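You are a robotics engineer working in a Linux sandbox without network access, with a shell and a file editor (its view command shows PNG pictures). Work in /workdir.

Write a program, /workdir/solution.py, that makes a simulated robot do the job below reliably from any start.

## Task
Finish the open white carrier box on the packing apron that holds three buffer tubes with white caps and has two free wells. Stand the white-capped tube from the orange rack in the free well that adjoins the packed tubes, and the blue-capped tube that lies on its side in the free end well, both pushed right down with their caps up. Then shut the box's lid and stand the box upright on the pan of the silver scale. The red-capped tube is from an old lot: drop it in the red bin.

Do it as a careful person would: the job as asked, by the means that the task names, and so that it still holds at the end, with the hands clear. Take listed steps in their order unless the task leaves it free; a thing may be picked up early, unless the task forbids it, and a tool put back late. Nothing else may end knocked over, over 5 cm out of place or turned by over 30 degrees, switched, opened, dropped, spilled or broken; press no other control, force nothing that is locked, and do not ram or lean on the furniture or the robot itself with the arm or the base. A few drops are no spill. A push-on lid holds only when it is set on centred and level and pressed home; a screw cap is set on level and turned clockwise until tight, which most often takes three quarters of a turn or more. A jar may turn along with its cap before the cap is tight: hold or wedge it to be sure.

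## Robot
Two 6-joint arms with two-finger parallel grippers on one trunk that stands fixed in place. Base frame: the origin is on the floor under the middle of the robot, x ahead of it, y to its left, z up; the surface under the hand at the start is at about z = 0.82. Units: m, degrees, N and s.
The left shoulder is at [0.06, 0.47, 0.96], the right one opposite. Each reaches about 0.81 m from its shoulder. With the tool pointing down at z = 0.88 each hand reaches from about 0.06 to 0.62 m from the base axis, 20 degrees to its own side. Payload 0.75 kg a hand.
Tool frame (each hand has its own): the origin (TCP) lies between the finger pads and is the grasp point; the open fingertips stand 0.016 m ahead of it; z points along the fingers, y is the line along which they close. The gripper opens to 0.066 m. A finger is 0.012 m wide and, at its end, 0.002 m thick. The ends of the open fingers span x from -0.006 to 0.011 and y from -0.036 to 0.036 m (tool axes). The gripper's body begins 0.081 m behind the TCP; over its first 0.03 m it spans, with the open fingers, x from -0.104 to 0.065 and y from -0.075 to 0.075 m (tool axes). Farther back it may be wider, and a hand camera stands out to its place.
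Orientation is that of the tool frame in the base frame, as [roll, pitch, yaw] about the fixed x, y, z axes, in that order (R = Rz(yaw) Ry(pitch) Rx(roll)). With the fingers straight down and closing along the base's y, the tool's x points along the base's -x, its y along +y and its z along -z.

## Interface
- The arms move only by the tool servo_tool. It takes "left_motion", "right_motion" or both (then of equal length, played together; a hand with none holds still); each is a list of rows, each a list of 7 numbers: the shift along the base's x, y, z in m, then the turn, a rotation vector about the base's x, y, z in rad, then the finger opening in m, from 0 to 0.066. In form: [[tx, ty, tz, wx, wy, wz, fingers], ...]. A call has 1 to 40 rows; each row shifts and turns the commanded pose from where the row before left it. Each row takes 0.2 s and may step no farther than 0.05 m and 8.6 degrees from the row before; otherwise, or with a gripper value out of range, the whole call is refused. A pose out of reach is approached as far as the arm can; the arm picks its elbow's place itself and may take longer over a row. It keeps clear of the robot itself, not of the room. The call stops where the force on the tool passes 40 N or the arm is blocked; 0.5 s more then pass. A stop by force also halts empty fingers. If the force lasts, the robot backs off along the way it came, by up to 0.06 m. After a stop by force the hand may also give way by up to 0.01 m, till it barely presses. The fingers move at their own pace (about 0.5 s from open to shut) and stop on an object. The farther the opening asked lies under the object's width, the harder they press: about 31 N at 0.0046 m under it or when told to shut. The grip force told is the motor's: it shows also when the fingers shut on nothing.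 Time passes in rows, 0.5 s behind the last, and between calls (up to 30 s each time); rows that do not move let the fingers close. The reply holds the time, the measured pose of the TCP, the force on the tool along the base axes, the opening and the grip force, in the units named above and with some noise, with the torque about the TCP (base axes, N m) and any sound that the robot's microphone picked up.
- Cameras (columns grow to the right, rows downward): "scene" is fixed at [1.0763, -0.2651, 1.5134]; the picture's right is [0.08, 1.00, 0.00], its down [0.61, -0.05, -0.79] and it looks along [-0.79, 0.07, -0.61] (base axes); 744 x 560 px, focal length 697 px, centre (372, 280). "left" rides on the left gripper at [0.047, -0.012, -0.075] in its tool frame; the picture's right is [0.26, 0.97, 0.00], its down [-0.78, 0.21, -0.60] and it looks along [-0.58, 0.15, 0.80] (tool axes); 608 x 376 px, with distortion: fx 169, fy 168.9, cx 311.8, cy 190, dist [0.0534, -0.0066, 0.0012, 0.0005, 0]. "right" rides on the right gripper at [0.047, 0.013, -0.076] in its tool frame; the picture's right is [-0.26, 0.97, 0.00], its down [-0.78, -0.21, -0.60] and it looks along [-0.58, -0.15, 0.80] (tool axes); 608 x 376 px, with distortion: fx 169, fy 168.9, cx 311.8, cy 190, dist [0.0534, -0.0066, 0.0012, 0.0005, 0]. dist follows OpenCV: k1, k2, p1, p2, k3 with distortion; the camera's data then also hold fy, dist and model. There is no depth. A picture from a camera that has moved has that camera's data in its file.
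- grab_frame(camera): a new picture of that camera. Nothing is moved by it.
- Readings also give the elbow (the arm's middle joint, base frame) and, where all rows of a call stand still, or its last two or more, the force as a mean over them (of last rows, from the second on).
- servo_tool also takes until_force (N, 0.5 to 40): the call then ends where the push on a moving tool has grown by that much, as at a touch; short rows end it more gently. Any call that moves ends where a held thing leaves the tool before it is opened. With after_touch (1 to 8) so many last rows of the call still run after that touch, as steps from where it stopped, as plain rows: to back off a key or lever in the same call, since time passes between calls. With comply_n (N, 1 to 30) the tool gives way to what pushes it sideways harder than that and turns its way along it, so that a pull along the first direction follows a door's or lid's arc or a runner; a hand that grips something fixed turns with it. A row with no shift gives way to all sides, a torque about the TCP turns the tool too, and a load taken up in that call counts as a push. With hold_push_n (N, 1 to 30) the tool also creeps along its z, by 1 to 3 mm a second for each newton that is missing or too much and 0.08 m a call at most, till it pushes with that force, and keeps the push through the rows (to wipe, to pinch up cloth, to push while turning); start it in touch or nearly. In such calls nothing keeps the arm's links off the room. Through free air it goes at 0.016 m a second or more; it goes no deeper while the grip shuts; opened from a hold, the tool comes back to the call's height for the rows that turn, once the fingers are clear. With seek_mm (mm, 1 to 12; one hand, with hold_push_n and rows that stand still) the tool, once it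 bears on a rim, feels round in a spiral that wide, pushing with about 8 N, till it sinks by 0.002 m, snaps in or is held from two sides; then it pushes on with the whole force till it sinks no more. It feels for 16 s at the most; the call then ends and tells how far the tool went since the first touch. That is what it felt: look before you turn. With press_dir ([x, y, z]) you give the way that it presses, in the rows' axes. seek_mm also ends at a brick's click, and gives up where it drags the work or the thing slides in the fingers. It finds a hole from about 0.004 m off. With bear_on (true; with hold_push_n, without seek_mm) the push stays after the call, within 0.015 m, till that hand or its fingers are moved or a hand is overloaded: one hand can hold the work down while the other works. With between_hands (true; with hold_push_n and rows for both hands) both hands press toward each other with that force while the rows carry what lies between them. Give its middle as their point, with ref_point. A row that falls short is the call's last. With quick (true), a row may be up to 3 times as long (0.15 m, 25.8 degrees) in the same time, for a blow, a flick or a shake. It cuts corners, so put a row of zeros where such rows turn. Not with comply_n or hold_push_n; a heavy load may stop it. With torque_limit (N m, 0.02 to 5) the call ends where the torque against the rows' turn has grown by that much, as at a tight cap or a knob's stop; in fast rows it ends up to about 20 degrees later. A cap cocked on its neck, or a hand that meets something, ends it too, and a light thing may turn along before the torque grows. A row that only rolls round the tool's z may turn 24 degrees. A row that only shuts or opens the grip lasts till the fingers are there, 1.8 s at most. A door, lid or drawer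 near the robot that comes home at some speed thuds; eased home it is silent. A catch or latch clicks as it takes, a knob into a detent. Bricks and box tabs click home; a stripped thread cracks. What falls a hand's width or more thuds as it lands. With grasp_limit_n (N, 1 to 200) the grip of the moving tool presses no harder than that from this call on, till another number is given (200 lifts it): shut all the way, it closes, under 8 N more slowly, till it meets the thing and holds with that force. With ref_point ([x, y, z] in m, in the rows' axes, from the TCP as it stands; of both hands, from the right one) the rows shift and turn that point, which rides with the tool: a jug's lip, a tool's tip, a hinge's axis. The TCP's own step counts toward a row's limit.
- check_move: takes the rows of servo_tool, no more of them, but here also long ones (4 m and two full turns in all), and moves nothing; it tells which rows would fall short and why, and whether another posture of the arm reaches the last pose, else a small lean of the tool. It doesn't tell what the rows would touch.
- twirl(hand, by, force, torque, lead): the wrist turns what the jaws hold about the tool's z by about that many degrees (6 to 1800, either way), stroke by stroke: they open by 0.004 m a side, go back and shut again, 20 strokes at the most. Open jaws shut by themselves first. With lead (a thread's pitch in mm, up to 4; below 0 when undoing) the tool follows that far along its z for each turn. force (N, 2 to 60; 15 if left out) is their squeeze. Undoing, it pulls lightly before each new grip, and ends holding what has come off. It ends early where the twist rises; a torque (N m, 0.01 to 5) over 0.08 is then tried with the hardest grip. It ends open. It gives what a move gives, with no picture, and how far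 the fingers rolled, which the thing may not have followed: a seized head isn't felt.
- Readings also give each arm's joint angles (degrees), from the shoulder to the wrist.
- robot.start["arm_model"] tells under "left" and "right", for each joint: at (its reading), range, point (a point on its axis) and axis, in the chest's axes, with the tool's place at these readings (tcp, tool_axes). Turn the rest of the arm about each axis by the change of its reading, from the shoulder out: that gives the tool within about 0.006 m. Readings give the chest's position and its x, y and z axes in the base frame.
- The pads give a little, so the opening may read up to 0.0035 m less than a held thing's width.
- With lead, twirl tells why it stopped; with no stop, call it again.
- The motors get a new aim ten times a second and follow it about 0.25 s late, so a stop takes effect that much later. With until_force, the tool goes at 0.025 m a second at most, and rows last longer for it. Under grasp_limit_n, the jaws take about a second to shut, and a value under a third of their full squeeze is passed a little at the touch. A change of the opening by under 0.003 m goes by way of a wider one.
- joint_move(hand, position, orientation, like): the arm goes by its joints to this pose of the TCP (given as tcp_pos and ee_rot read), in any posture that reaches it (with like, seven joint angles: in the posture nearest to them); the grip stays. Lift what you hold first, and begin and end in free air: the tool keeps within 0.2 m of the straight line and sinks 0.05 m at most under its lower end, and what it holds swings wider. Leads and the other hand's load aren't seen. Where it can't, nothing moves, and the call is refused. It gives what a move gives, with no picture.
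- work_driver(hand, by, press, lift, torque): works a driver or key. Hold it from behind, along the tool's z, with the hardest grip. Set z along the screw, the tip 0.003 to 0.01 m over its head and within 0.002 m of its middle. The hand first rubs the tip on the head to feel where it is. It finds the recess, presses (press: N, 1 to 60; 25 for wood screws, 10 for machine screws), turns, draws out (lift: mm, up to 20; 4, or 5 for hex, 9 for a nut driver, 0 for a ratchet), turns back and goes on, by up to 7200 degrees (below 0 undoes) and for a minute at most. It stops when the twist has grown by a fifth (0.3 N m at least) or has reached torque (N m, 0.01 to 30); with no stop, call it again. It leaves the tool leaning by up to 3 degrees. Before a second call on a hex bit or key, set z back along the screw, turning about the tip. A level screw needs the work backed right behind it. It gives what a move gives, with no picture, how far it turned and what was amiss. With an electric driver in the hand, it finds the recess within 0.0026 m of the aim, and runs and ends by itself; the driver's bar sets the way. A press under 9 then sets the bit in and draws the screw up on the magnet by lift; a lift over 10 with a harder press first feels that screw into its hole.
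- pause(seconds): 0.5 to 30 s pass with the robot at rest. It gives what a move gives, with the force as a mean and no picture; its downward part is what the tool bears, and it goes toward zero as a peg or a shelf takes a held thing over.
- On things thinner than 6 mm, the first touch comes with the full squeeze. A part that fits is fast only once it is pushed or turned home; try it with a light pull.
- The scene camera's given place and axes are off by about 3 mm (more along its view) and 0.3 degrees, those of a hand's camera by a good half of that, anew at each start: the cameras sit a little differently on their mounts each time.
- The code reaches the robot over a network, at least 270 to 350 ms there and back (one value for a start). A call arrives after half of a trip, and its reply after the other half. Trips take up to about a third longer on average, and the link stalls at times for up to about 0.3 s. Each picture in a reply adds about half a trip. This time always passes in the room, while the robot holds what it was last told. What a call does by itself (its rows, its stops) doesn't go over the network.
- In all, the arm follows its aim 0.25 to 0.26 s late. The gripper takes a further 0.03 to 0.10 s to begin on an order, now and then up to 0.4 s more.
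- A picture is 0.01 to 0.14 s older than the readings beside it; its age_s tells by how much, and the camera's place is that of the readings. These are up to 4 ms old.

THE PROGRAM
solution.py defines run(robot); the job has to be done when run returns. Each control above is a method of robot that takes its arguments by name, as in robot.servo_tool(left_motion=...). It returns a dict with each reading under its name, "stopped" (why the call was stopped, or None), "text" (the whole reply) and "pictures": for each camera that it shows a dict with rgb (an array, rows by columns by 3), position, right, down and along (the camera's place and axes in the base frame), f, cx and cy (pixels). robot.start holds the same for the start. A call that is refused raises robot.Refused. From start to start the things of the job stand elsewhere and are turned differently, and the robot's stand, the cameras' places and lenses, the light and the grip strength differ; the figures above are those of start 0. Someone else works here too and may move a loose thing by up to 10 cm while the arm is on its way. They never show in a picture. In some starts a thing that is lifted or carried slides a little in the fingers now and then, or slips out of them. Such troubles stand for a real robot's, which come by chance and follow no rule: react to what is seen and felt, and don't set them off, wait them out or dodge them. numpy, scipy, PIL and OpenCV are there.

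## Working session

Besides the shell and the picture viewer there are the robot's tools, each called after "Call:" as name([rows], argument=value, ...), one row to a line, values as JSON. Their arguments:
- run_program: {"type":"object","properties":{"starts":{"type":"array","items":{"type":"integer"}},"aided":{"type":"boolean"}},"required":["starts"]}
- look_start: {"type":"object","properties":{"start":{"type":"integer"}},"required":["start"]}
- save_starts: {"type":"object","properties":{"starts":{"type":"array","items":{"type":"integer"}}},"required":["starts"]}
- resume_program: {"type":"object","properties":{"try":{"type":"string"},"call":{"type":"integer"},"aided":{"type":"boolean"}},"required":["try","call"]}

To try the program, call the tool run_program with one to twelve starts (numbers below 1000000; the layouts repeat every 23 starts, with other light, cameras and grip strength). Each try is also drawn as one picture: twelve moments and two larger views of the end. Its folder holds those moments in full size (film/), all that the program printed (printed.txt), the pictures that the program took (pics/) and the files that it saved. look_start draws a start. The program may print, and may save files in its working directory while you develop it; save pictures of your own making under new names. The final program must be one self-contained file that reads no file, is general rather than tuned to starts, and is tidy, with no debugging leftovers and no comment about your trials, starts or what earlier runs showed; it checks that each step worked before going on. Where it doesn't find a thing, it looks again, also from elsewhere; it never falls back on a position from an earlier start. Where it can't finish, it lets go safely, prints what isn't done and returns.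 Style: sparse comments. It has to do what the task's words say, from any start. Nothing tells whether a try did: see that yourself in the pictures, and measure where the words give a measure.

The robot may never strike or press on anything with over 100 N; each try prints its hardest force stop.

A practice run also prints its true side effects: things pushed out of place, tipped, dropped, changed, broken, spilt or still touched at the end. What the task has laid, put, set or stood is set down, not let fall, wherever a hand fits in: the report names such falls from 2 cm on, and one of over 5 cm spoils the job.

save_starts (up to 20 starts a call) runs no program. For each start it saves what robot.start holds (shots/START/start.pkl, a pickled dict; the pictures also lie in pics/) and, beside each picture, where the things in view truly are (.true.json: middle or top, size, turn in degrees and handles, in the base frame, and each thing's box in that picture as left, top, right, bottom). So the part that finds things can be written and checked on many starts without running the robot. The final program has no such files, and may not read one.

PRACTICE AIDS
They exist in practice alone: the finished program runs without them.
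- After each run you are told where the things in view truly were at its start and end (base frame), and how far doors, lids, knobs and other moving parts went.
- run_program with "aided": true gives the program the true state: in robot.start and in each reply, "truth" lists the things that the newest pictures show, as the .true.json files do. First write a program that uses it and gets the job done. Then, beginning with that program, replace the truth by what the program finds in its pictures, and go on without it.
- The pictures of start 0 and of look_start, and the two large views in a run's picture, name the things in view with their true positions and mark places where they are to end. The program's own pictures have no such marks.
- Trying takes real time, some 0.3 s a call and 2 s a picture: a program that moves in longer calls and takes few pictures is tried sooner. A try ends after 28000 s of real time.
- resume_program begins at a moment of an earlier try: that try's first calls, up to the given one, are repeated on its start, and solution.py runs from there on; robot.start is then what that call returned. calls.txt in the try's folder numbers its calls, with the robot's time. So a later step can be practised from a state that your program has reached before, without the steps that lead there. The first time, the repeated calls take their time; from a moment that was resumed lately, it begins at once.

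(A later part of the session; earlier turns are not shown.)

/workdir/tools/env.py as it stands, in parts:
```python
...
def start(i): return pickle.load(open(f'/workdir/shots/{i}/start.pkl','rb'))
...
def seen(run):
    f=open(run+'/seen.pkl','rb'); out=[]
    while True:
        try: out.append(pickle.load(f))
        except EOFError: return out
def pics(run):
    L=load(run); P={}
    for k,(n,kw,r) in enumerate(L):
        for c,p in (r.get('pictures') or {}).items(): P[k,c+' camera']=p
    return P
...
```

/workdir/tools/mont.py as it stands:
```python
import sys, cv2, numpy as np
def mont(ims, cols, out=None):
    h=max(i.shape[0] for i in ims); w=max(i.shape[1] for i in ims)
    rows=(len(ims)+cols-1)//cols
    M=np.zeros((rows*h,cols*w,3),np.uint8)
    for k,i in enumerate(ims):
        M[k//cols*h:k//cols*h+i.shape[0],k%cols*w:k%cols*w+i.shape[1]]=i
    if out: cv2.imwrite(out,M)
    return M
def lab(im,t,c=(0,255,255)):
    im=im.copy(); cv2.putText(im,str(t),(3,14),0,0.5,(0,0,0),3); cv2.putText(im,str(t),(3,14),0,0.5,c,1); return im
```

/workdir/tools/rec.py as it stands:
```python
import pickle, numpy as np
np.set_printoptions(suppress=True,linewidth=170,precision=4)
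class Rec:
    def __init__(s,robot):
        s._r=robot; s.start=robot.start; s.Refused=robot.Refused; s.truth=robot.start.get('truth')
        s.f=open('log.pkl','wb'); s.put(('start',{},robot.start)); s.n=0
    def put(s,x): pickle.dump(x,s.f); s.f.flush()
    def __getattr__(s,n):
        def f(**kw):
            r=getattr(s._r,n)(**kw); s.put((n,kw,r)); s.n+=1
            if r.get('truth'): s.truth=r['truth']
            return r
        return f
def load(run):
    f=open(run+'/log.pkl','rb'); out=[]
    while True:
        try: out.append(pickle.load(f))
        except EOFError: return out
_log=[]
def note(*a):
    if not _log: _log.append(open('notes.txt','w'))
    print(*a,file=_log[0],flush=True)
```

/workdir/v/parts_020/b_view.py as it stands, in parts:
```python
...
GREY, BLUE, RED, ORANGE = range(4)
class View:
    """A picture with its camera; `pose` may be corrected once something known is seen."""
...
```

```bash
cd /workdir && cat tools/tracing.py exp0.py build.sh tools/s.sh tools/n.sh tools/tr.py tools/sim.py tools/env.py t5.py tools/ed.py; ls runs | tail -20
```

```text
# development only: appended to the program
import sys; sys.path.insert(0,'/workdir/tools')
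from rec import Rec,note
from mont import lab
import os
_n=[0]
def fmt(d): return '[%s]'%' '.join('%.1f'%x for x in np.asarray(d)*np.r_[[1e3]*3,[57.3]*3][:len(d)])
def TRACE(rig,view,name,shape,found,least):
    k=getattr(rig.robot,'n',0); _n[0]+=1
    note('  see',k,view.camera[0],name.split('-')[0],'%.2f/%.2f'%(found.score,found.merit),'n%d'%found.seen,fmt(found.revision[2]),'wide' if np.ndim(found.loose) else '','' if found.merit>least else 'REJECT')
    import pickle
    with open('seen.pkl','ab') as f: pickle.dump((k,view.camera,name,found.merit,(view.pose.p,view.pose.R),(found.pose.p,found.pose.R),np.packbits(view.free)),f)
    rows,at,_,_=in_picture(view,found.pose,shape(found.pose.inv@view.pose.p))
    if not len(at): return
    c=(at.min(0)+at.max(0))/2; half=(at.max(0)-at.min(0)).max()/2+14; size=360; s=size/(2*half)
    M=np.array([[s,0,size/2-s*c[0]],[0,s,size/2-s*c[1]]])
    im=cv2.warpAffine(np.ascontiguousarray(view.rgb[...,::-1]),M,(size,size),flags=cv2.INTER_CUBIC)
    for u in at: cv2.circle(im,tuple(np.round((M@[*u,1])*16).astype(int)),16,(0,160,0) if found.merit>least else (0,0,255),-1,cv2.LINE_AA,4)
    os.makedirs('tr',exist_ok=True)
    cv2.imwrite('tr/%03d_%03d_%s_%s.jpg'%(k,_n[0],view.camera[0],name.split('-')[0].replace(' ','')),lab(im,'%d %s %s %.2f'%(k,view.camera[0],name,found.merit)))
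def tlist(T): return T['things'] if isinstance(T,dict) else T
def MISS(arm,miss): note('    miss',arm.side[0],fmt(miss),arm.rig.state['stopped'] or '')
def TRUTH(rig,name,near=None):
    T=[t for t in tlist(getattr(rig.robot,'truth',None) or []) if t['name'].startswith(name)]
    if near is not None and T: T=[min(T,key=lambda t:norm(np.array(t.get('centre',t.get('top')))-near))]
    return [(t.get('centre',t.get('top')),t.get('tilt',t.get('now')),t.get('yaw')) for t in T]
def PLAN(what,cost,choice): note('PLAN',what,'%.2f'%cost,[getattr(c,'side',None) or (np.round(c,2).tolist() if np.ndim(c)==0 and not isinstance(c,Pose) else ('h%.0f l%.0f'%(heading(c[:,2]),angle(c[:,2],-Z)) if np.ndim(c)==2 else '')) for c in choice])
def STATE(job):
    b=job.world.pose('box').p
    return TRUTH(job,'carrier',b)+TRUTH(job,'box lid',b)
def STOP(arm): note('STOPPED',arm.side,arm.rig.robot.n,arm.rig.state['stopped'],arm.width,arm.value('ft_force'),arm.rig.state.get('heard'))
def ROUTE(arm,lift,spare,ends): note('    route',arm.side[0],lift,'%.3f'%spare,np.round(ends,3))
def HUNT(rig,view,name,fits):
    k=rig.robot.n; _n[0]+=1
    note('HUNT',k,view.camera[0],name,' | '.join('%.2f%s (%.3f %.3f %.0f)'%(f.merit,'c%.2f'%f.caps if hasattr(f,'caps') else '',*f.pose.p[:2],heading(f.pose.R[:,2 if name in CAPS else 0])) for f in fits[:4]))
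    im=np.ascontiguousarray(view.rgb[...,::-1]); shape=rig.bare_shape(name)
    for f,c in list(zip(fits,((0,160,0),(255,0,0),(0,0,255))))[::-1]:
        for u in in_picture(view,f.pose,shape(f.pose.inv@view.pose.p))[1]: cv2.circle(im,tuple(np.round(u*16).astype(int)),8,c,-1,cv2.LINE_AA,4)
    os.makedirs('hunt',exist_ok=True)
    cv2.imwrite('hunt/%03d_%03d_%s_%s.jpg'%(k,_n[0],view.camera[0],name.split('-')[0].replace(' ','')),lab(im,'%d %s %s'%(k,name,' '.join('%.2f'%f.merit for f in fits[:3]))))
    with open('hunts.pkl','ab') as f: pickle.dump((k,view.camera,name,(view.pose.p,view.pose.R),np.packbits(view.free)),f)
import pickle
RECORD=Rec

#!/bin/bash
cd /workdir; cat parts/*.py tools/tracing.py "$1" > solution.py; python -c "import ast;ast.parse(open('solution.py').read())"
#!/bin/bash
# one-line-per-event summary of runs
for d in runs/$1*; do echo "== ${d#runs/}: $(grep -a "TROUBLE\|FAILED\|STOPPED\|^IN \|SEATED\|^LID\|pressed\|^held" $d/notes.txt | sed 's/ \[(.*//; s/^held \[[^]]*\] \(..\).*/h\1/; s/^pressed \[[^ ]* [^ ]* \([^]]*\)\].*/p\1/; s/IN after /in/; s/SEATED /S/; s/IN BIN \([0-9]*\).*/bin\1/' | cut -c1-90 | paste -sd';')"; done
#!/bin/bash
# brief notes of a run
grep -v "route\|miss\|  see\|PLAN look\|^holes" runs/$1/notes.txt | sed 's/np.float64//g; s/, None//g; s/ | .*//' | cut -c1-${2:-200}
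import sys,glob,cv2
sys.path.insert(0,'/workdir/tools')
from mont import mont
run,pat=sys.argv[1],sys.argv[2]; lo,hi=(int(sys.argv[3]),int(sys.argv[4])) if len(sys.argv)>4 else (0,9999); size=int(sys.argv[5]) if len(sys.argv)>5 else 300
import re
fs=[f for f in sorted(glob.glob(f'/workdir/runs/{run}*/tr/*.jpg')) if re.search(pat,f.split('/')[-1]) and lo<=int(f.split('/')[-1][:3])<=hi]
cols=1800//size
if len(fs)>cols*4: fs=[fs[round(i*(len(fs)-1)/(cols*4-1))] for i in range(cols*4)]
mont([cv2.resize(cv2.imread(f),(size,size),interpolation=cv2.INTER_AREA) for f in fs],min(cols,len(fs)),'/workdir/v/a.png')
exec(open('/workdir/t5.py').read().split("if __name__")[0])
def TRUTH(*a): return ''
STATE=fmt=TRUTH
def made(i,**moved):
    job=Job(Fake(i)); TR=truths(i)
    for n,P in TR.items(): job.world.put(n,P,spread(.001,1))
    for a in job.arms.values(): a.q=PARKED.copy()
    return job,TR
import sys,glob,pickle,json,time; sys.path.insert(0,'/workdir/tools')
from rec import load
from mont import mont,lab
for _f in sorted(glob.glob('/workdir/parts/*.py')): exec(compile(open(_f).read(),_f,'exec'))
def start(i): return pickle.load(open(f'/workdir/shots/{i}/start.pkl','rb'))
def readpose(s,h): return Pose(s[h+'_tcp_pos'],Rotation.from_euler('xyz',s[h+'_ee_rot'],degrees=True).as_matrix())
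def frames(run):
    L=load(run); st=L[0][2]; out=[]
    for k,(n,kw,r) in enumerate(L):
        if 'left_tcp_pos' in r: st=r
        if n=='grab_frame': out.append((k,kw['camera'],r['pictures'][kw['camera']],st,r.get('truth')))
    return out
def bgr(v): return np.ascontiguousarray(v.rgb[...,::-1])
def overlay(v,items,k=4,pad=25,size=None):
    """items: (shape,pose,colour)"""
    pts=[(in_picture(v,p,s(p.inv@v.pose.p))[1],c) for s,p,c in items]
    allp=np.vstack([p for p,c in pts]+[np.zeros((0,2))])
    if not len(allp): allp=np.array([[300,180.]])
    c=(allp.min(0)+allp.max(0))/2; half=(allp.max(0)-allp.min(0)).max()/2+pad
    size=size or 480; k=size/(2*half)
    M=np.array([[k,0,size/2-k*c[0]],[0,k,size/2-k*c[1]]])
    im=cv2.warpAffine(bgr(v),M,(size,size),flags=cv2.INTER_CUBIC)
    for p,col in pts:
        for u in p: cv2.circle(im,tuple(np.round((M@[*u,1])*16).astype(int)),20,col,-1,cv2.LINE_AA,4)
    return im
def tlist(T): return T['things'] if isinstance(T,dict) else T
def truebox(T):
    t=[t for t in tlist(T) if t['name']=='carrier box' and abs(t['foot_top_z'][0]-.826)>.002 and t['centre'][0]<.52][0]
    return flat(*t['centre'][:2],t['foot_top_z'][0],t['yaw']+90)
def rect(v,P,z,w,h,k=3000,grid=True):
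    xs=(np.arange(int(w*k))+.5)/k-w/2; ys=(np.arange(int(h*k))+.5)/k-h/2
    g=np.stack(np.meshgrid(xs,-ys),-1); g=np.dstack([g,np.full(g.shape[:2],z)])
    px=v.project(P@g).astype(np.float32)
    im=cv2.remap(bgr(v),px,None,cv2.INTER_CUBIC)
    if grid:
      for i in range(-10,11):
        for j in range(-10,11):
            cv2.circle(im,(int((w/2+i*.01)*k),int((h/2+j*.01)*k)),1 if i and j else 2,(255,0,0),-1)
    return im
def moved(shape,P):
    def f(eye):
        r=shape(P.inv@eye).copy(); r[:,:3]=P@r[:,:3]; r[:,3:6]=r[:,3:6]@P.R.T; r[:,6:9]=r[:,6:9]@P.R.T; return r
    return f
def world_shape(by):
    S=[moved(box_shape(),flat(.4,by,.82,0)),moved(box_shape(0),flat(.55,by-.08,.826,0)),moved(rack_shape,flat(.6453,by-.2448,.82,86)),moved(scale_shape,flat(.35,by-.26,.82,0))]
    return lambda eye: np.vstack([s(eye) for s in S])
def carried(cov,source,target):
    A=carrier(source,target); return A@cov@A.T
def seen(run):
    f=open(run+'/seen.pkl','rb'); out=[]
    while True:
        try: out.append(pickle.load(f))
        except EOFError: return out
def pics(run):
    L=load(run); P={}
    for k,(n,kw,r) in enumerate(L):
        for c,p in (r.get('pictures') or {}).items(): P[k,c+' camera']=p
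    return P
def seen_views(run,pat,least=-9):
    P=pics(run)
    for k,cam,name,merit,vp,fp,free in seen(run):
        if pat in name and merit>least:
            ks=[j for j in range(k,max(k-4,-1),-1) if (j,cam) in P]
            if not ks: continue
            V=View(P[ks[0],cam]); V.pose=Pose(*vp); V.camera=cam; V.free=np.unpackbits(free)[:V.height*V.width].reshape(V.height,V.width)
            yield k,V,name,merit,Pose(*fp)
exec(open('tools/env.py').read())
from tab import things
cv2.setNumThreads(1)
def nop(*a): pass
TRACE=HUNT=PLAN=MISS=ROUTE=STOP=note=nop
import os; SHOW=os.environ.get('SHOW'); IMS=[]
class Fake:
    def __init__(s,i): s.start=start(i)
def truths(i):
    T=things(i); by=[t['top'] for t in T if t['name']=='check scale pan'][0][1]+.26
    b=[t for t in T if t['name']=='reject bin'][0]
    return {RACK:flat(.6453,by-.2448,BENCH,86),BIN:flat(*b['centre'][:2],BENCH,b['yaw']),SCALE:flat(.35,by-.26,BENCH,0),SPARE:flat(.55,by-.08,.826,0),BOX:flat(.4,by,BENCH,0),
      BLUE_TUBE:Pose((.433,by-.172,.8265),tool_axes(-90,92)),RED_TUBE:Pose((.549,by-.415,.83),tool_axes(-11,92))}
def judge(job,v,name,TR):
    for n in TR: job.world.forget(n)
    for n in TR:
        if n==name: break
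        job.world.put(n,TR[n],spread(.001,1))
    t=time.time(); F=job.candidates(v,name); t=time.time()-t; true=TR[name]; ax=2 if name in CAPS else 0
    ok=[norm((f.pose.p-true.p)[:2])<.018 and (angle(f.pose.R[:,ax],true.R[:,ax])<25 or name in(RACK,BIN,SPARE) and angle(f.pose.R[:,ax],true.R[:,ax])>160) for f in F]
    wrong=[f for f in F if norm((f.pose@SIGNS[name].spot-true@SIGNS[name].spot)[:2])>.03 and norm((f.pose.p-true.p)[:2])>.04]
    if SHOW:
        im=bgr(v).copy(); sh=job.bare_shape(name)
        for f,c in list(zip(F,((0,200,0),(255,0,0),(0,0,255))))[::-1]:
            for u in in_picture(v,f.pose,sh(f.pose.inv@v.pose.p))[1]: cv2.circle(im,tuple(np.round(u*16).astype(int)),12,c,-1,cv2.LINE_AA,4)
        IMS.append(lab(im,' '.join('%.2f'%f.merit for f in F[:3])))
    r=ok.index(True) if any(ok) else -1
    return '| %s %d %.2f/%.2f %.0fs'%(name[:5],r,F[r].merit if r>=0 else 0,wrong[0].merit if wrong else 0,t)
if __name__=='__main__':
  names=[n for n in THINGS if n.split()[0].split('-')[0] in sys.argv[1].split(',')]
  for a in sys.argv[2:]:
    if a.startswith('runs'):
        i=int(a.split('start')[1]); job=Scout(Fake(i%23)); TR=truths(i%23); L=load(a); f=open(a+'/hunts.pkl','rb'); done=set()
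        while True:
            try: k,cam,name,P,free=pickle.load(f)
            except EOFError: break
            if k in done or cam[0]=='s' or L[k][0]!='grab_frame' or cam.split()[0] not in L[k][2]['pictures']: continue
            done.add(k); v=View(L[k][2]['pictures'][cam.split()[0]]); v.pose=Pose(*P); v.camera=cam; v.free=np.unpackbits(free)[:v.free.size].reshape(v.free.shape)
            print(i,k,cam[0],*[judge(job,v,n,TR)+'%s'%('*' if v.sees(v.project(TR[n]@SIGNS[n].spot)) else ' ') for n in names],flush=True)
    else:
        i=int(a); job=Scout(Fake(i)); v=job.look('scene',job.robot.start['pictures']['scene'])
        print('%2d'%i,*[judge(job,v,n,truths(i)) for n in names],flush=True)
  if SHOW: mont([cv2.resize(i,(620,int(620*i.shape[0]/i.shape[1]))) for i in IMS],3,'v/a.png')
def sub(f,a,b):
    f='/workdir/parts/'+f; s=open(f).read(); assert s.count(a)>=1,(f,a); open(f,'w').write(s.replace(a,b,1))
def between(f,a,b,new):
    f='/workdir/parts/'+f; s=open(f).read(); i=s.index(a); j=len(s) if b is None else s.index(b,i); open(f,'w').write(s[:i]+new+s[j:])
016_start8
017_start2
017_start20
018_start2
018_start4
019_start2
019_start4
020_start1
020_start2
020_start4
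021_start20
021_start25
021_start28
021_start31
021_start33
021_start36
022_start0
022_start28
022_start40
022_start53
```

```bash
cd /workdir && tools/n.sh 022_start40 160 | head -40; echo; grep -a "HUNT.*box" runs/02[0-2]*/notes.txt | grep -av spare | cut -c1-150 | head -70
```

```text
HUNT 0 s rack 0.51 (0.643 -0.158 85)
HUNT 0 s bin 0.60 (0.387 -0.407 176)
HUNT 0 s spare box 0.57 (0.555 0.020 -180)
HUNT 0 s scale 0.66 (0.351 -0.169 0)
HUNT 3 l box 0.01 (0.376 0.078 180)
HUNT 5 l box 0.56 (0.400 0.079 -1)
HUNT 7 l box 0.48 (0.404 0.086 -0)
HUNT 10 r box 0.60 (0.405 0.091 1)
HUNT 13 l box 0.46 (0.397 0.068 -1)
HUNT 16 r box -0.06 (0.524 -0.139 136)
HUNT 18 r box 0.11 (0.622 0.267 134)
HUNT 21 l box 0.02 (0.526 0.325 -93)
HUNT 24 r box 0.09 (0.534 -0.304 174)
HUNT 27 l box 0.09 (0.661 0.216 152)
HUNT 30 r box 0.10 (0.669 -0.186 -180)
STEP stand the white-capped tube in its well 30 219.2
HUNT 32 r box 0.61 (0.408 0.088 0)
HUNT 35 l box 0.45 (0.405 0.085 -0)
HUNT 37 l box 0.55 (0.404 0.084 -0)
HUNT 40 r box 0.62 (0.408 0.090 1)
HUNT 43 l box 0.44 (0.405 0.085 0)
HUNT 45 l box 0.53 (0.404 0.081 1)
HUNT 48 r box -0.05 (0.334 -0.264 -90)
HUNT 50 r box 0.17 (0.662 0.253 132)
HUNT 53 l box 0.13 (0.576 0.265 180)
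HUNT 56 r box 0.14 (0.625 -0.522 124)
HUNT 59 l box 0.10 (0.687 0.261 62)
HUNT 62 r box 0.04 (0.667 -0.123 -179)
TROUBLE Missing('the box is nowhere to be seen') 62
FAILED the box is nowhere to be seen
STEP drop the red-capped tube in the bin 62 456.6
HUNT 64 s red-capped tube 0.73 (0.557 -0.331 -17)
HUNT 66 r red-capped tube 0.81 (0.529 -0.316 -94)
PLAN take the red-capped tube 0.28 ['right', 'h0 l0', '']
gripped 0.0089 [-11.3 -0.7 10.6]
held [-11.4 -0.0 10.7] 86.43286712738839
PLAN reach the bin 0.24 ['']
PLAN reach the bin 0.24 ['']
IN BIN 244 4480 0.9627232142857143 0.8100647

runs/020_start1/notes.txt:HUNT 3 l box 0.05 (0.521 -0.305 138) | 0.04 (0.516 -0.295 151) | 0.02 (0.517 -0.313 175) | 0.01 (0.519 -0.295 -170)
runs/020_start1/notes.txt:HUNT 5 l box 0.70 (0.403 0.077 -0) | 0.58 (0.401 0.079 -0) | 0.54 (0.403 0.077 179) | 0.31 (0.404 0.076 179)
runs/020_start1/notes.txt:HUNT 7 l box 0.74 (0.403 0.078 -0) | 0.42 (0.403 0.078 179) | 0.42 (0.403 0.108 180) | 0.35 (0.403 0.062 -0)
runs/020_start2/notes.txt:HUNT 12 r box 0.50 (0.401 0.030 -1) | 0.25 (0.401 0.030 180) | 0.12 (0.376 0.053 -74) | 0.04 (0.372 0.031 179)
runs/020_start2/notes.txt:HUNT 15 l box 0.62 (0.405 0.035 -0) | 0.39 (0.405 0.035 179) | 0.33 (0.407 0.066 179) | 0.26 (0.405 0.020 -0)
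runs/020_start4/notes.txt:HUNT 3 r box 0.47 (0.394 0.130 1) | 0.26 (0.395 0.131 180) | 0.02 (0.493 0.324 -95) | 0.02 (0.324 -0.061 -89)
runs/020_start4/notes.txt:HUNT 6 l box 0.65 (0.405 0.130 1) | 0.56 (0.405 0.130 1) | 0.38 (0.401 0.159 -179) | 0.32 (0.406 0.129 -179)
runs/021_start20/notes.txt:HUNT 3 l box 0.44 (0.404 0.332 1) | 0.21 (0.408 0.340 -178) | 0.21 (0.405 0.334 -179) | 0.14 (0.402 0.329 -179)
runs/021_start20/notes.txt:HUNT 5 l box 0.61 (0.401 0.330 -0) | 0.34 (0.401 0.330 180) | 0.28 (0.401 0.345 -0) | 0.27 (0.397 0.359 178)
runs/021_start25/notes.txt:HUNT 3 l box 0.14 (0.480 -0.329 168) | 0.13 (0.373 0.030 175) | 0.10 (0.399 0.027 174) | 0.10 (0.478 -0.337 -8)
runs/021_start25/notes.txt:HUNT 5 l box 0.69 (0.399 0.031 -0) | 0.55 (0.398 0.033 -0) | 0.53 (0.397 0.035 0) | 0.51 (0.399 0.031 179)
runs/021_start25/notes.txt:HUNT 7 l box 0.73 (0.403 0.036 -0) | 0.58 (0.402 0.037 0) | 0.44 (0.403 0.037 180) | 0.40 (0.402 0.066 179)
runs/021_start28/notes.txt:HUNT 3 l box 0.06 (0.515 -0.249 178) | 0.04 (0.518 -0.255 145) | 0.02 (0.499 -0.277 92) | 0.01 (0.510 -0.294 165)
runs/021_start28/notes.txt:HUNT 5 l box 0.71 (0.405 0.132 -0) | 0.59 (0.403 0.133 0) | 0.50 (0.405 0.132 179) | 0.37 (0.403 0.133 179)
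runs/021_start28/notes.txt:HUNT 7 l box 0.72 (0.404 0.132 -0) | 0.41 (0.404 0.132 180) | 0.40 (0.404 0.162 -180) | 0.34 (0.404 0.147 0)
runs/021_start31/notes.txt:HUNT 3 l box 0.02 (0.510 -0.302 165) | 0.01 (0.514 -0.311 175) | 0.01 (0.509 -0.316 167) | 0.01 (0.497 -0.288 -119)
runs/021_start31/notes.txt:HUNT 5 l box 0.70 (0.402 0.079 -0) | 0.56 (0.401 0.081 0) | 0.53 (0.403 0.079 179) | 0.15 (0.421 0.081 180)
runs/021_start31/notes.txt:HUNT 7 l box 0.71 (0.401 0.078 0) | 0.42 (0.401 0.078 180) | 0.31 (0.403 0.108 180) | 0.29 (0.402 0.093 0)
runs/021_start33/notes.txt:HUNT 3 l box 0.59 (0.401 0.133 -0) | 0.32 (0.400 0.133 179) | 0.11 (0.506 -0.231 161) | 0.06 (0.524 -0.219 135)
runs/021_start33/notes.txt:HUNT 5 l box 0.70 (0.397 0.132 -1) | 0.42 (0.397 0.132 179) | 0.39 (0.398 0.163 180) | 0.32 (0.397 0.117 -1)
runs/021_start36/notes.txt:HUNT 3 l box 0.33 (0.382 0.072 2) | 0.22 (0.381 0.075 -178) | 0.02 (0.351 0.069 -178) | -0.00 (0.493 -0.306 171)
runs/021_start36/notes.txt:HUNT 5 l box 0.61 (0.399 0.086 -1) | 0.45 (0.399 0.086 178) | 0.27 (0.399 0.117 180) | 0.27 (0.398 0.087 179)
runs/021_start36/notes.txt:HUNT 7 l box 0.60 (0.403 0.090 -0) | 0.39 (0.403 0.090 179) | 0.31 (0.404 0.122 180) | 0.24 (0.403 0.105 -0)
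runs/022_start0/notes.txt:HUNT 3 l box 0.02 (0.513 -0.293 132) | 0.01 (0.369 0.071 -178) | -0.00 (0.503 -0.332 86) | -0.00 (0.509 -0.326 168)
runs/022_start0/notes.txt:HUNT 5 l box 0.66 (0.405 0.076 0) | 0.49 (0.406 0.076 180) | 0.27 (0.405 0.106 -178) | 0.15 (0.425 0.077 180)
runs/022_start0/notes.txt:HUNT 7 l box 0.66 (0.402 0.079 0) | 0.51 (0.402 0.079 1) | 0.44 (0.402 0.079 -180) | 0.41 (0.402 0.110 -179)
runs/022_start28/notes.txt:HUNT 3 l box 0.08 (0.503 -0.245 164) | 0.05 (0.515 -0.254 142) | 0.04 (0.507 -0.293 160) | 0.01 (0.517 -0.257 172)
runs/022_start28/notes.txt:HUNT 5 l box 0.71 (0.404 0.132 -0) | 0.57 (0.400 0.134 0) | 0.56 (0.405 0.131 -0) | 0.50 (0.404 0.132 179)
runs/022_start28/notes.txt:HUNT 7 l box 0.73 (0.404 0.132 -0) | 0.57 (0.404 0.132 0) | 0.41 (0.404 0.132 180) | 0.34 (0.404 0.162 180)
runs/022_start40/notes.txt:HUNT 3 l box 0.01 (0.376 0.078 180) | -0.04 (0.495 -0.327 80) | -0.06 (0.491 -0.319 93) | -0.06 (0.518 -0.284 -177)
runs/022_start40/notes.txt:HUNT 5 l box 0.56 (0.400 0.079 -1) | 0.43 (0.398 0.081 -1) | 0.40 (0.400 0.079 178) | 0.39 (0.398 0.082 -0)
runs/022_start40/notes.txt:HUNT 7 l box 0.48 (0.404 0.086 -0) | 0.28 (0.404 0.086 179) | 0.19 (0.406 0.118 180) | 0.16 (0.401 0.086 180)
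runs/022_start40/notes.txt:HUNT 10 r box 0.60 (0.405 0.091 1) | 0.46 (0.408 0.098 1) | 0.39 (0.405 0.121 -179) | 0.38 (0.406 0.092 -179)
runs/022_start40/notes.txt:HUNT 13 l box 0.46 (0.397 0.068 -1) | 0.41 (0.395 0.076 0) | 0.35 (0.397 0.067 179) | 0.21 (0.393 0.073 -4)
runs/022_start40/notes.txt:HUNT 16 r box -0.06 (0.524 -0.139 136) | -0.08 (0.335 -0.260 -90) | -0.11 (0.514 -0.134 0) | -0.12 (0.382 -0.261 130)
runs/022_start40/notes.txt:HUNT 18 r box 0.11 (0.622 0.267 134) | 0.09 (0.588 0.274 -138) | 0.07 (0.589 0.257 -139) | 0.05 (0.633 0.278 134)
runs/022_start40/notes.txt:HUNT 21 l box 0.02 (0.526 0.325 -93) | -0.02 (0.547 0.247 -180) | -0.05 (0.671 -0.105 169) | -0.06 (0.544 0.234 91)
runs/022_start40/notes.txt:HUNT 24 r box 0.09 (0.534 -0.304 174) | 0.08 (0.601 -0.572 -171) | 0.07 (0.622 -0.531 98) | 0.04 (0.614 -0.509 159)
runs/022_start40/notes.txt:HUNT 27 l box 0.09 (0.661 0.216 152) | 0.02 (0.679 0.225 154) | 0.02 (0.531 0.390 155) | 0.01 (0.689 0.254 61)
runs/022_start40/notes.txt:HUNT 30 r box 0.10 (0.669 -0.186 -180) | 0.07 (0.672 -0.217 -96) | 0.05 (0.666 -0.124 -170) | 0.04 (0.579 -0.506 179)
runs/022_start40/notes.txt:HUNT 32 r box 0.61 (0.408 0.088 0) | 0.36 (0.411 0.091 1) | 0.24 (0.411 0.088 179) | 0.22 (0.407 0.087 -179)
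runs/022_start40/notes.txt:HUNT 35 l box 0.45 (0.405 0.085 -0) | 0.33 (0.405 0.085 179) | 0.22 (0.406 0.116 179) | 0.15 (0.407 0.100 179)
runs/022_start40/notes.txt:HUNT 37 l box 0.55 (0.404 0.084 -0) | 0.40 (0.404 0.083 179) | 0.40 (0.402 0.086 0) | 0.39 (0.402 0.087 1)
runs/022_start40/notes.txt:HUNT 40 r box 0.62 (0.408 0.090 1) | 0.42 (0.408 0.122 -179) | 0.37 (0.409 0.091 -179) | 0.30 (0.411 0.097 -179)
runs/022_start40/notes.txt:HUNT 43 l box 0.44 (0.405 0.085 0) | 0.37 (0.405 0.085 180) | 0.29 (0.404 0.115 180) | 0.23 (0.405 0.100 -180)
runs/022_start40/notes.txt:HUNT 45 l box 0.53 (0.404 0.081 1) | 0.35 (0.400 0.090 2) | 0.30 (0.404 0.081 180) | 0.15 (0.399 0.088 179)
runs/022_start40/notes.txt:HUNT 48 r box -0.05 (0.334 -0.264 -90) | -0.05 (0.531 -0.134 136) | -0.07 (0.552 -0.114 135) | -0.10 (0.537 -0.130 161)
runs/022_start40/notes.txt:HUNT 50 r box 0.17 (0.662 0.253 132) | 0.11 (0.644 0.284 131) | 0.11 (0.639 0.302 -138) | 0.09 (0.577 0.238 -178)
runs/022_start40/notes.txt:HUNT 53 l box 0.13 (0.576 0.265 180) | 0.02 (0.578 0.247 180) | 0.01 (0.544 0.249 179) | -0.03 (0.540 0.326 -92)
runs/022_start40/notes.txt:HUNT 56 r box 0.14 (0.625 -0.522 124) | 0.08 (0.616 -0.510 159) | 0.06 (0.542 -0.306 171) | 0.06 (0.622 -0.528 135)
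runs/022_start40/notes.txt:HUNT 59 l box 0.10 (0.687 0.261 62) | 0.07 (0.654 0.242 156) | 0.05 (0.644 0.227 152) | 0.04 (0.655 0.225 155)
runs/022_start40/notes.txt:HUNT 62 r box 0.04 (0.667 -0.123 -179) | 0.03 (0.582 -0.513 -179) | 0.00 (0.505 -0.554 -180) | -0.00 (0.672 -0.224 -100)
runs/022_start53/notes.txt:HUNT 3 l box 0.60 (0.394 0.126 -2) | 0.23 (0.392 0.125 178) | 0.08 (0.381 0.126 -170) | 0.02 (0.484 -0.295 170)
runs/022_start53/notes.txt:HUNT 5 l box 0.71 (0.397 0.128 0) | 0.43 (0.397 0.128 -180) | 0.33 (0.397 0.114 1) | 0.33 (0.397 0.144 1)
runs/022_start53/notes.txt:HUNT 138 l box 0.25 (0.532 -0.223 82) | 0.20 (0.506 0.458 151) | 0.18 (0.506 0.458 -30) | 0.18 (0.519 0.517 179)
runs/022_start53/notes.txt:HUNT 140 l box 0.21 (0.384 0.166 -107) | 0.20 (0.383 0.164 77) | 0.19 (0.537 -0.053 -134) | 0.19 (0.538 -0.053 46)
runs/022_start53/notes.txt:HUNT 142 l box 0.24 (0.503 -0.243 176) | 0.21 (0.506 -0.299 161) | 0.20 (0.515 -0.258 142) | 0.19 (0.504 -0.247 -5)
runs/022_start53/notes.txt:HUNT 144 l box 0.29 (0.656 -0.127 177) | 0.21 (0.614 0.572 -129) | 0.21 (0.599 0.321 -178) | 0.21 (0.564 0.533 180)
runs/022_start53/notes.txt:HUNT 146 l box 0.53 (0.697 0.325 128) | 0.37 (0.697 0.325 -54) | 0.34 (0.710 0.306 -53) | 0.32 (0.567 0.291 177)
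runs/022_start53/notes.txt:HUNT 148 l box 0.19 (0.385 0.198 33) | 0.17 (0.388 0.182 41) | 0.17 (0.564 0.129 47) | 0.16 (0.394 0.184 -149)
runs/022_start53/notes.txt:HUNT 150 l box 0.29 (0.648 0.272 178) | 0.26 (0.577 0.384 -104) | 0.26 (0.620 0.333 68) | 0.25 (0.557 0.390 -105)
runs/022_start53/notes.txt:HUNT 153 r box 0.45 (0.286 -0.141 -0) | 0.45 (0.406 0.129 -180) | 0.42 (0.286 -0.141 180) | 0.31 (0.296 -0.140 -17)
runs/022_start53/notes.txt:HUNT 155 r box 0.33 (0.285 -0.146 -1) | 0.33 (0.285 -0.146 179) | 0.27 (0.288 -0.161 -15) | 0.26 (0.286 -0.136 179)
runs/022_start53/notes.txt:HUNT 158 l box 
runs/022_start53/notes.txt:HUNT 161 r box 0.26 (0.541 -0.263 -176) | 0.25 (0.545 -0.236 83) | 0.24 (0.498 -0.498 -180) | 0.20 (0.528 -0.261 178)
runs/022_start53/notes.txt:HUNT 163 r box 0.16 (0.389 -0.169 -90) | 0.15 (0.476 -0.258 -47) | 0.12 (0.392 -0.162 -133) | 0.11 (0.390 -0.167 90)
runs/022_start53/notes.txt:HUNT 165 r box 0.22 (0.650 -0.154 171) | 0.22 (0.653 -0.100 177) | 0.20 (0.501 -0.475 175) | 0.20 (0.654 -0.136 175)
```

```bash
cd /workdir && for d in runs/02[0-2]*; do echo "$d $(grep -a '  see .* box ' $d/notes.txt | grep -av spare | awk '{print $5}' | cut -d/ -f2 | sort -n | head -8 | paste -sd' ')"; done; grep -a "see\|TROUBLE\|LID\|STEP" runs/022_start53/notes.txt | grep -a "box\|TROUBLE\|LID\|STEP" | tail -30 | cut -c1-140
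```

```text
runs/020_start1 0.50 0.51 0.51 0.52 0.56 0.56 0.58 0.61
runs/020_start2 0.46 0.48 0.48 0.49 0.51 0.51 0.53 0.54
runs/020_start4 0.42 0.48 0.49 0.50 0.50 0.50 0.50 0.51
runs/021_start20 0.47 0.47 0.54 0.56 0.56 0.56 0.58 0.59
runs/021_start25 0.47 0.53 0.54 0.55 0.57 0.58 0.62 0.62
runs/021_start28 0.58 0.59 0.67 0.70 0.70 0.70 0.71 0.71
runs/021_start31 0.45 0.46 0.48 0.49 0.50 0.50 0.51 0.51
runs/021_start33 0.47 0.47 0.47 0.48 0.49 0.54 0.57 0.58
runs/021_start36 0.44 0.51 0.54 0.55 0.56 0.56 0.56 0.57
runs/022_start0 0.43 0.52 0.59 0.59 0.60 0.62 0.62 0.63
runs/022_start28 0.56 0.57 0.57 0.60 0.60 0.60 0.63 0.66
runs/022_start40 
runs/022_start53 0.34 0.46 0.61 0.62 0.63 0.63 0.64 0.65
  see 54 r box 0.69/0.69 n191 [0.8 -0.0 0.8 0.1 -0.1 -0.0]  
  see 57 l box 0.76/0.76 n156 [0.1 -0.0 0.1 -0.0 0.0 0.1]  
  see 57 r box 0.67/0.67 n192 [-0.1 0.4 -0.3 0.0 -0.1 0.1]  
  see 63 l box 0.68/0.68 n204 [0.4 1.0 0.2 -0.1 -0.2 -0.1]  
STEP stand the blue-capped tube in its well 63 188.0
  see 65 s box 0.78/0.75 n198 [1.4 4.1 1.4 -0.1 0.3 0.3]  
  see 82 r box 0.67/0.67 n139 [0.8 -0.3 0.8 0.1 -0.1 -0.2]  
  see 84 l box 0.73/0.73 n201 [0.9 0.3 0.2 -0.1 -0.1 0.1]  
  see 87 l box 0.75/0.75 n201 [-0.0 -0.0 0.1 -0.1 -0.1 -0.0]  
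  see 87 r box 0.63/0.63 n147 [-0.1 -0.1 -0.3 0.0 -0.1 0.0]  
  see 90 l box 0.71/0.71 n201 [0.0 -0.1 0.1 -0.1 -0.0 -0.0]  
  see 90 r box 0.62/0.62 n175 [0.0 -0.0 0.0 0.1 -0.1 0.1]  
  see 97 l box 0.73/0.73 n184 [0.0 -0.0 -0.1 -0.0 -0.0 -0.0]  
  see 97 r box 0.63/0.63 n175 [0.1 -0.3 -0.2 0.0 -0.1 0.1]  
  see 100 l box 0.74/0.74 n178 [0.1 0.1 -0.1 0.0 -0.0 -0.1]  
  see 100 r box 0.71/0.71 n147 [-0.0 0.2 0.3 0.3 -0.2 0.1]  
  see 107 l box 0.66/0.66 n218 [-1.0 0.2 -0.3 -0.1 0.1 -0.1]  
STEP shut the lid 107 301.3
  see 109 l box 0.66/0.65 n167 [-0.1 -0.3 -0.5 0.4 0.2 0.1]  
  see 111 l box 0.73/0.73 n167 [-0.4 -0.1 0.3 0.1 0.0 0.1]  
  see 113 l box 0.78/0.78 n167 [-0.2 0.1 0.4 -0.2 0.0 -0.1]  
  see 128 l box 0.47/0.46 n99 [1.7 -1.9 0.6 -0.4 -0.2 0.0]  
  see 134 l box 0.62/0.61 n116 [2.3 -1.5 1.2 -0.0 -0.4 -0.5]  
LID [0.63 0.54 0.28] [([0.405, 0.128, 0.845], 0, -90.0), ([0.403, 0.128, 0.871], -0.0, None)]
STEP stand the box on the scale 134 365.3
  see 136 l box 0.37/0.34 n67 [3.1 -2.2 2.9 -0.2 -0.4 0.3]  REJECT
TROUBLE Lost('the box is not where it was') 136
TROUBLE Missing('the box is nowhere to be seen') 165
FAILED the box is nowhere to be seen
STEP drop the red-capped tube in the bin 165 547.8
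```

```bash
cd /workdir && cat > t6.py <<'E'
exec(open('tools/env.py').read())
ims=[]
for run,k in (('022_start53',136),('022_start53',128),('022_start40',7),('022_start40',43)):
    P=pics('runs/'+run); p=P[k,'left camera']; rgb=np.array(p['rgb'])
    print(run,k,np.percentile(rgb.reshape(-1,3),[50,75,90,99],axis=0).astype(int).tolist(),(rgb.min(2)>245).mean())
    im=np.ascontiguousarray(rgb[...,::-1]); ims.append(im)
    g=np.clip((rgb.mean(2)-200)*4.6,0,255).astype(np.uint8); ims.append(cv2.cvtColor(g,cv2.COLOR_GRAY2BGR))
mont(ims,2,'v/a.png')
for i in range(40):
    s=start(i); print(i,[ (int(np.percentile(np.array(s['pictures'][c]['rgb']).mean(2),80)), round(float((np.array(s['pictures'][c]['rgb']).min(2)>243).mean()),2)) for c in('scene','left','right')],end='; ')
E
OMP_NUM_THREADS=1 python t6.py
```

```text
022_start53 136 [[142, 136, 123], [254, 254, 253], [255, 255, 255], [255, 255, 255]] 0.29275878359462487
022_start53 128 [[231, 223, 202], [255, 255, 254], [255, 255, 255], [255, 255, 255]] 0.3548694708846585
022_start40 7 [[140, 127, 112], [189, 177, 158], [223, 216, 208], [237, 234, 233]] 0.0
022_start40 43 [[140, 126, 112], [195, 183, 165], [226, 219, 211], [239, 235, 230]] 0.0
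0 [(205, 0.0), (201, 0.02), (206, 0.02)]; 1 [(200, 0.02), (204, 0.02), (251, 0.24)]; 2 [(209, 0.12), (174, 0.0), (209, 0.03)]; 3 [(186, 0.0), (188, 0.0), (205, 0.03)]; 4 [(175, 0.0), (195, 0.01), (174, 0.0)]; 5 [(217, 0.05), (189, 0.02), (189, 0.01)]; 6 [(187, 0.0), (199, 0.04), (199, 0.01)]; 7 [(182, 0.0), (203, 0.04), (178, 0.0)]; 8 [(201, 0.01), (195, 0.02), (193, 0.0)]; 9 [(201, 0.01), (196, 0.02), (159, 0.0)]; 10 [(154, 0.0), (215, 0.06), (217, 0.06)]; 11 [(218, 0.13), (185, 0.0), (194, 0.0)]; 12 [(235, 0.11), (188, 0.01), (191, 0.0)]; 13 [(180, 0.03), (211, 0.05), (186, 0.01)]; 14 [(183, 0.03), (196, 0.01), (190, 0.0)]; 15 [(188, 0.04), (181, 0.0), (195, 0.01)]; 16 [(175, 0.04), (200, 0.04), (223, 0.06)]; 17 [(216, 0.06), (242, 0.18), (227, 0.05)]; 18 [(175, 0.0), (243, 0.17), (189, 0.0)]; 19 [(171, 0.0), (173, 0.01), (178, 0.0)]; 20 [(192, 0.0), (197, 0.01), (225, 0.09)]; 21 [(190, 0.0), (165, 0.01), (209, 0.04)]; 22 [(221, 0.03), (205, 0.03), (211, 0.02)]; 23 [(192, 0.0), (206, 0.03), (200, 0.01)]; 24 [(196, 0.02), (192, 0.0), (215, 0.05)]; 25 [(171, 0.0), (181, 0.01), (182, 0.0)]; 26 [(220, 0.07), (171, 0.0), (197, 0.02)]; 27 [(165, 0.0), (169, 0.01), (198, 0.02)]; 28 [(185, 0.0), (203, 0.03), (186, 0.0)]; 29 [(176, 0.0), (197, 0.01), (192, 0.01)]; 30 [(190, 0.02), (166, 0.0), (156, 0.0)]; 31 [(205, 0.02), (205, 0.03), (225, 0.07)]; 32 [(199, 0.01), (174, 0.0), (157, 0.0)]; 33 [(206, 0.01), (212, 0.03), (213, 0.02)]; 34 [(184, 0.0), (223, 0.06), (173, 0.0)]; 35 [(188, 0.0), (195, 0.02), (197, 0.0)]; 36 [(178, 0.01), (196, 0.0), (209, 0.03)]; 37 [(202, 0.01), (184, 0.0), (181, 0.0)]; 38 [(172, 0.01), (184, 0.02), (215, 0.05)]; 39 [(212, 0.03), (207, 0.03), (227, 0.06)]; 
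```

View /workdir/v/a.png

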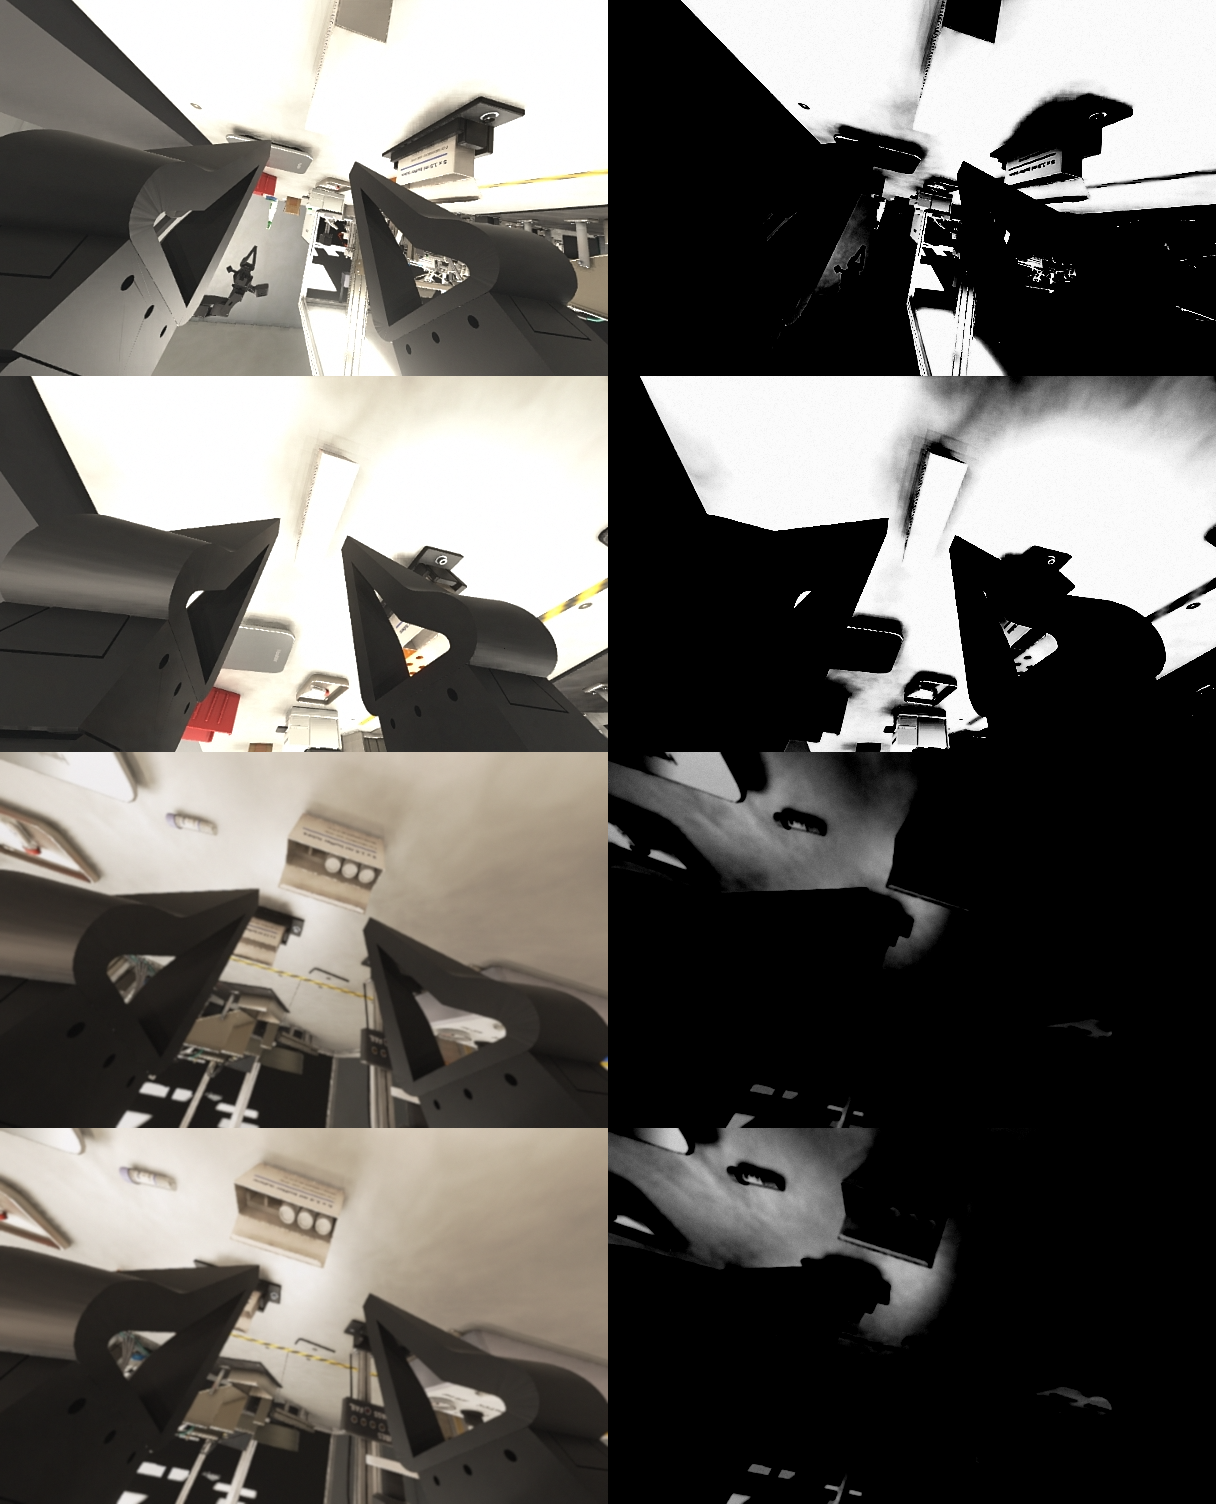

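```bash
cd /workdir && cat > t6.py <<'E'
exec(open('tools/env.py').read())
def sig(p):
    g=View(p).channels[GREY]
    def top(im): return np.percentile(np.hypot(cv2.Sobel(im,-1,1,0),cv2.Sobel(im,-1,0,1)),99)/8
    r=top(g)/top(cv2.GaussianBlur(g,(0,0),2))
    return r
R=np.array([[sig(start(i)['pictures'][c]) for c in('scene','left','right')] for i in range(40)])
print(np.percentile(R,[0,10,50,90,100],axis=0).round(2))
for run in sorted(glob.glob('runs/02[0-2]*')):
    P=pics(run); S=seen(run); out=[]
    for c in('scene','left','right'):
        ps=[p for (k,cam),p in P.items() if cam[0]==c[0]]
        r=[sig(p) for p in ps[::max(1,len(ps)//8)]]
        m=[s[3] for s in S if s[1][0]==c[0] and s[2]=='box']
        out.append('%s %.2f±%.2f box %.2f'%(c[0],np.mean(r),np.std(r),np.median(m) if m else 0))
    print(run[5:],*out,sep=' | ')
E
OMP_NUM_THREADS=1 python t6.py
```

```text
[[1.98 1.59 1.56]
 [2.08 1.64 1.71]
 [2.26 1.82 1.9 ]
 [2.45 2.01 2.12]
 [2.66 2.17 2.26]]
020_start1 | s 2.34±0.02 box 0.62 | l 2.03±0.07 box 0.71 | r 1.86±0.12 box 0.61
020_start2 | s 2.38±0.01 box 0.62 | l 1.83±0.05 box 0.62 | r 1.67±0.06 box 0.62
020_start4 | s 2.22±0.01 box 0.74 | l 2.07±0.10 box 0.77 | r 1.71±0.08 box 0.57
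021_start20 | s 2.23±0.02 box 0.67 | l 1.84±0.05 box 0.65 | r 2.17±0.02 box 0.64
021_start25 | s 2.06±0.01 box 0.58 | l 2.03±0.07 box 0.72 | r 1.92±0.13 box 0.65
021_start28 | s 2.18±0.02 box 0.71 | l 2.11±0.04 box 0.74 | r 2.06±0.12 box 0.70
021_start31 | s 2.07±0.01 box 0.55 | l 2.02±0.06 box 0.71 | r 1.66±0.07 box 0.53
021_start33 | s 2.28±0.04 box 0.73 | l 1.99±0.08 box 0.75 | r 1.69±0.10 box 0.58
021_start36 | s 2.25±0.02 box 0.00 | l 1.83±0.06 box 0.66 | r 1.84±0.10 box 0.69
022_start0 | s 2.39±0.04 box 0.74 | l 1.90±0.03 box 0.70 | r 1.98±0.12 box 0.70
022_start28 | s 2.17±0.02 box 0.71 | l 2.10±0.07 box 0.74 | r 1.99±0.18 box 0.67
022_start40 | s 2.40±0.03 box 0.00 | l 1.65±0.02 box 0.00 | r 1.87±0.10 box 0.00
022_start53 | s 2.62±0.03 box 0.75 | l 2.13±0.05 box 0.73 | r 1.94±0.12 box 0.69
```

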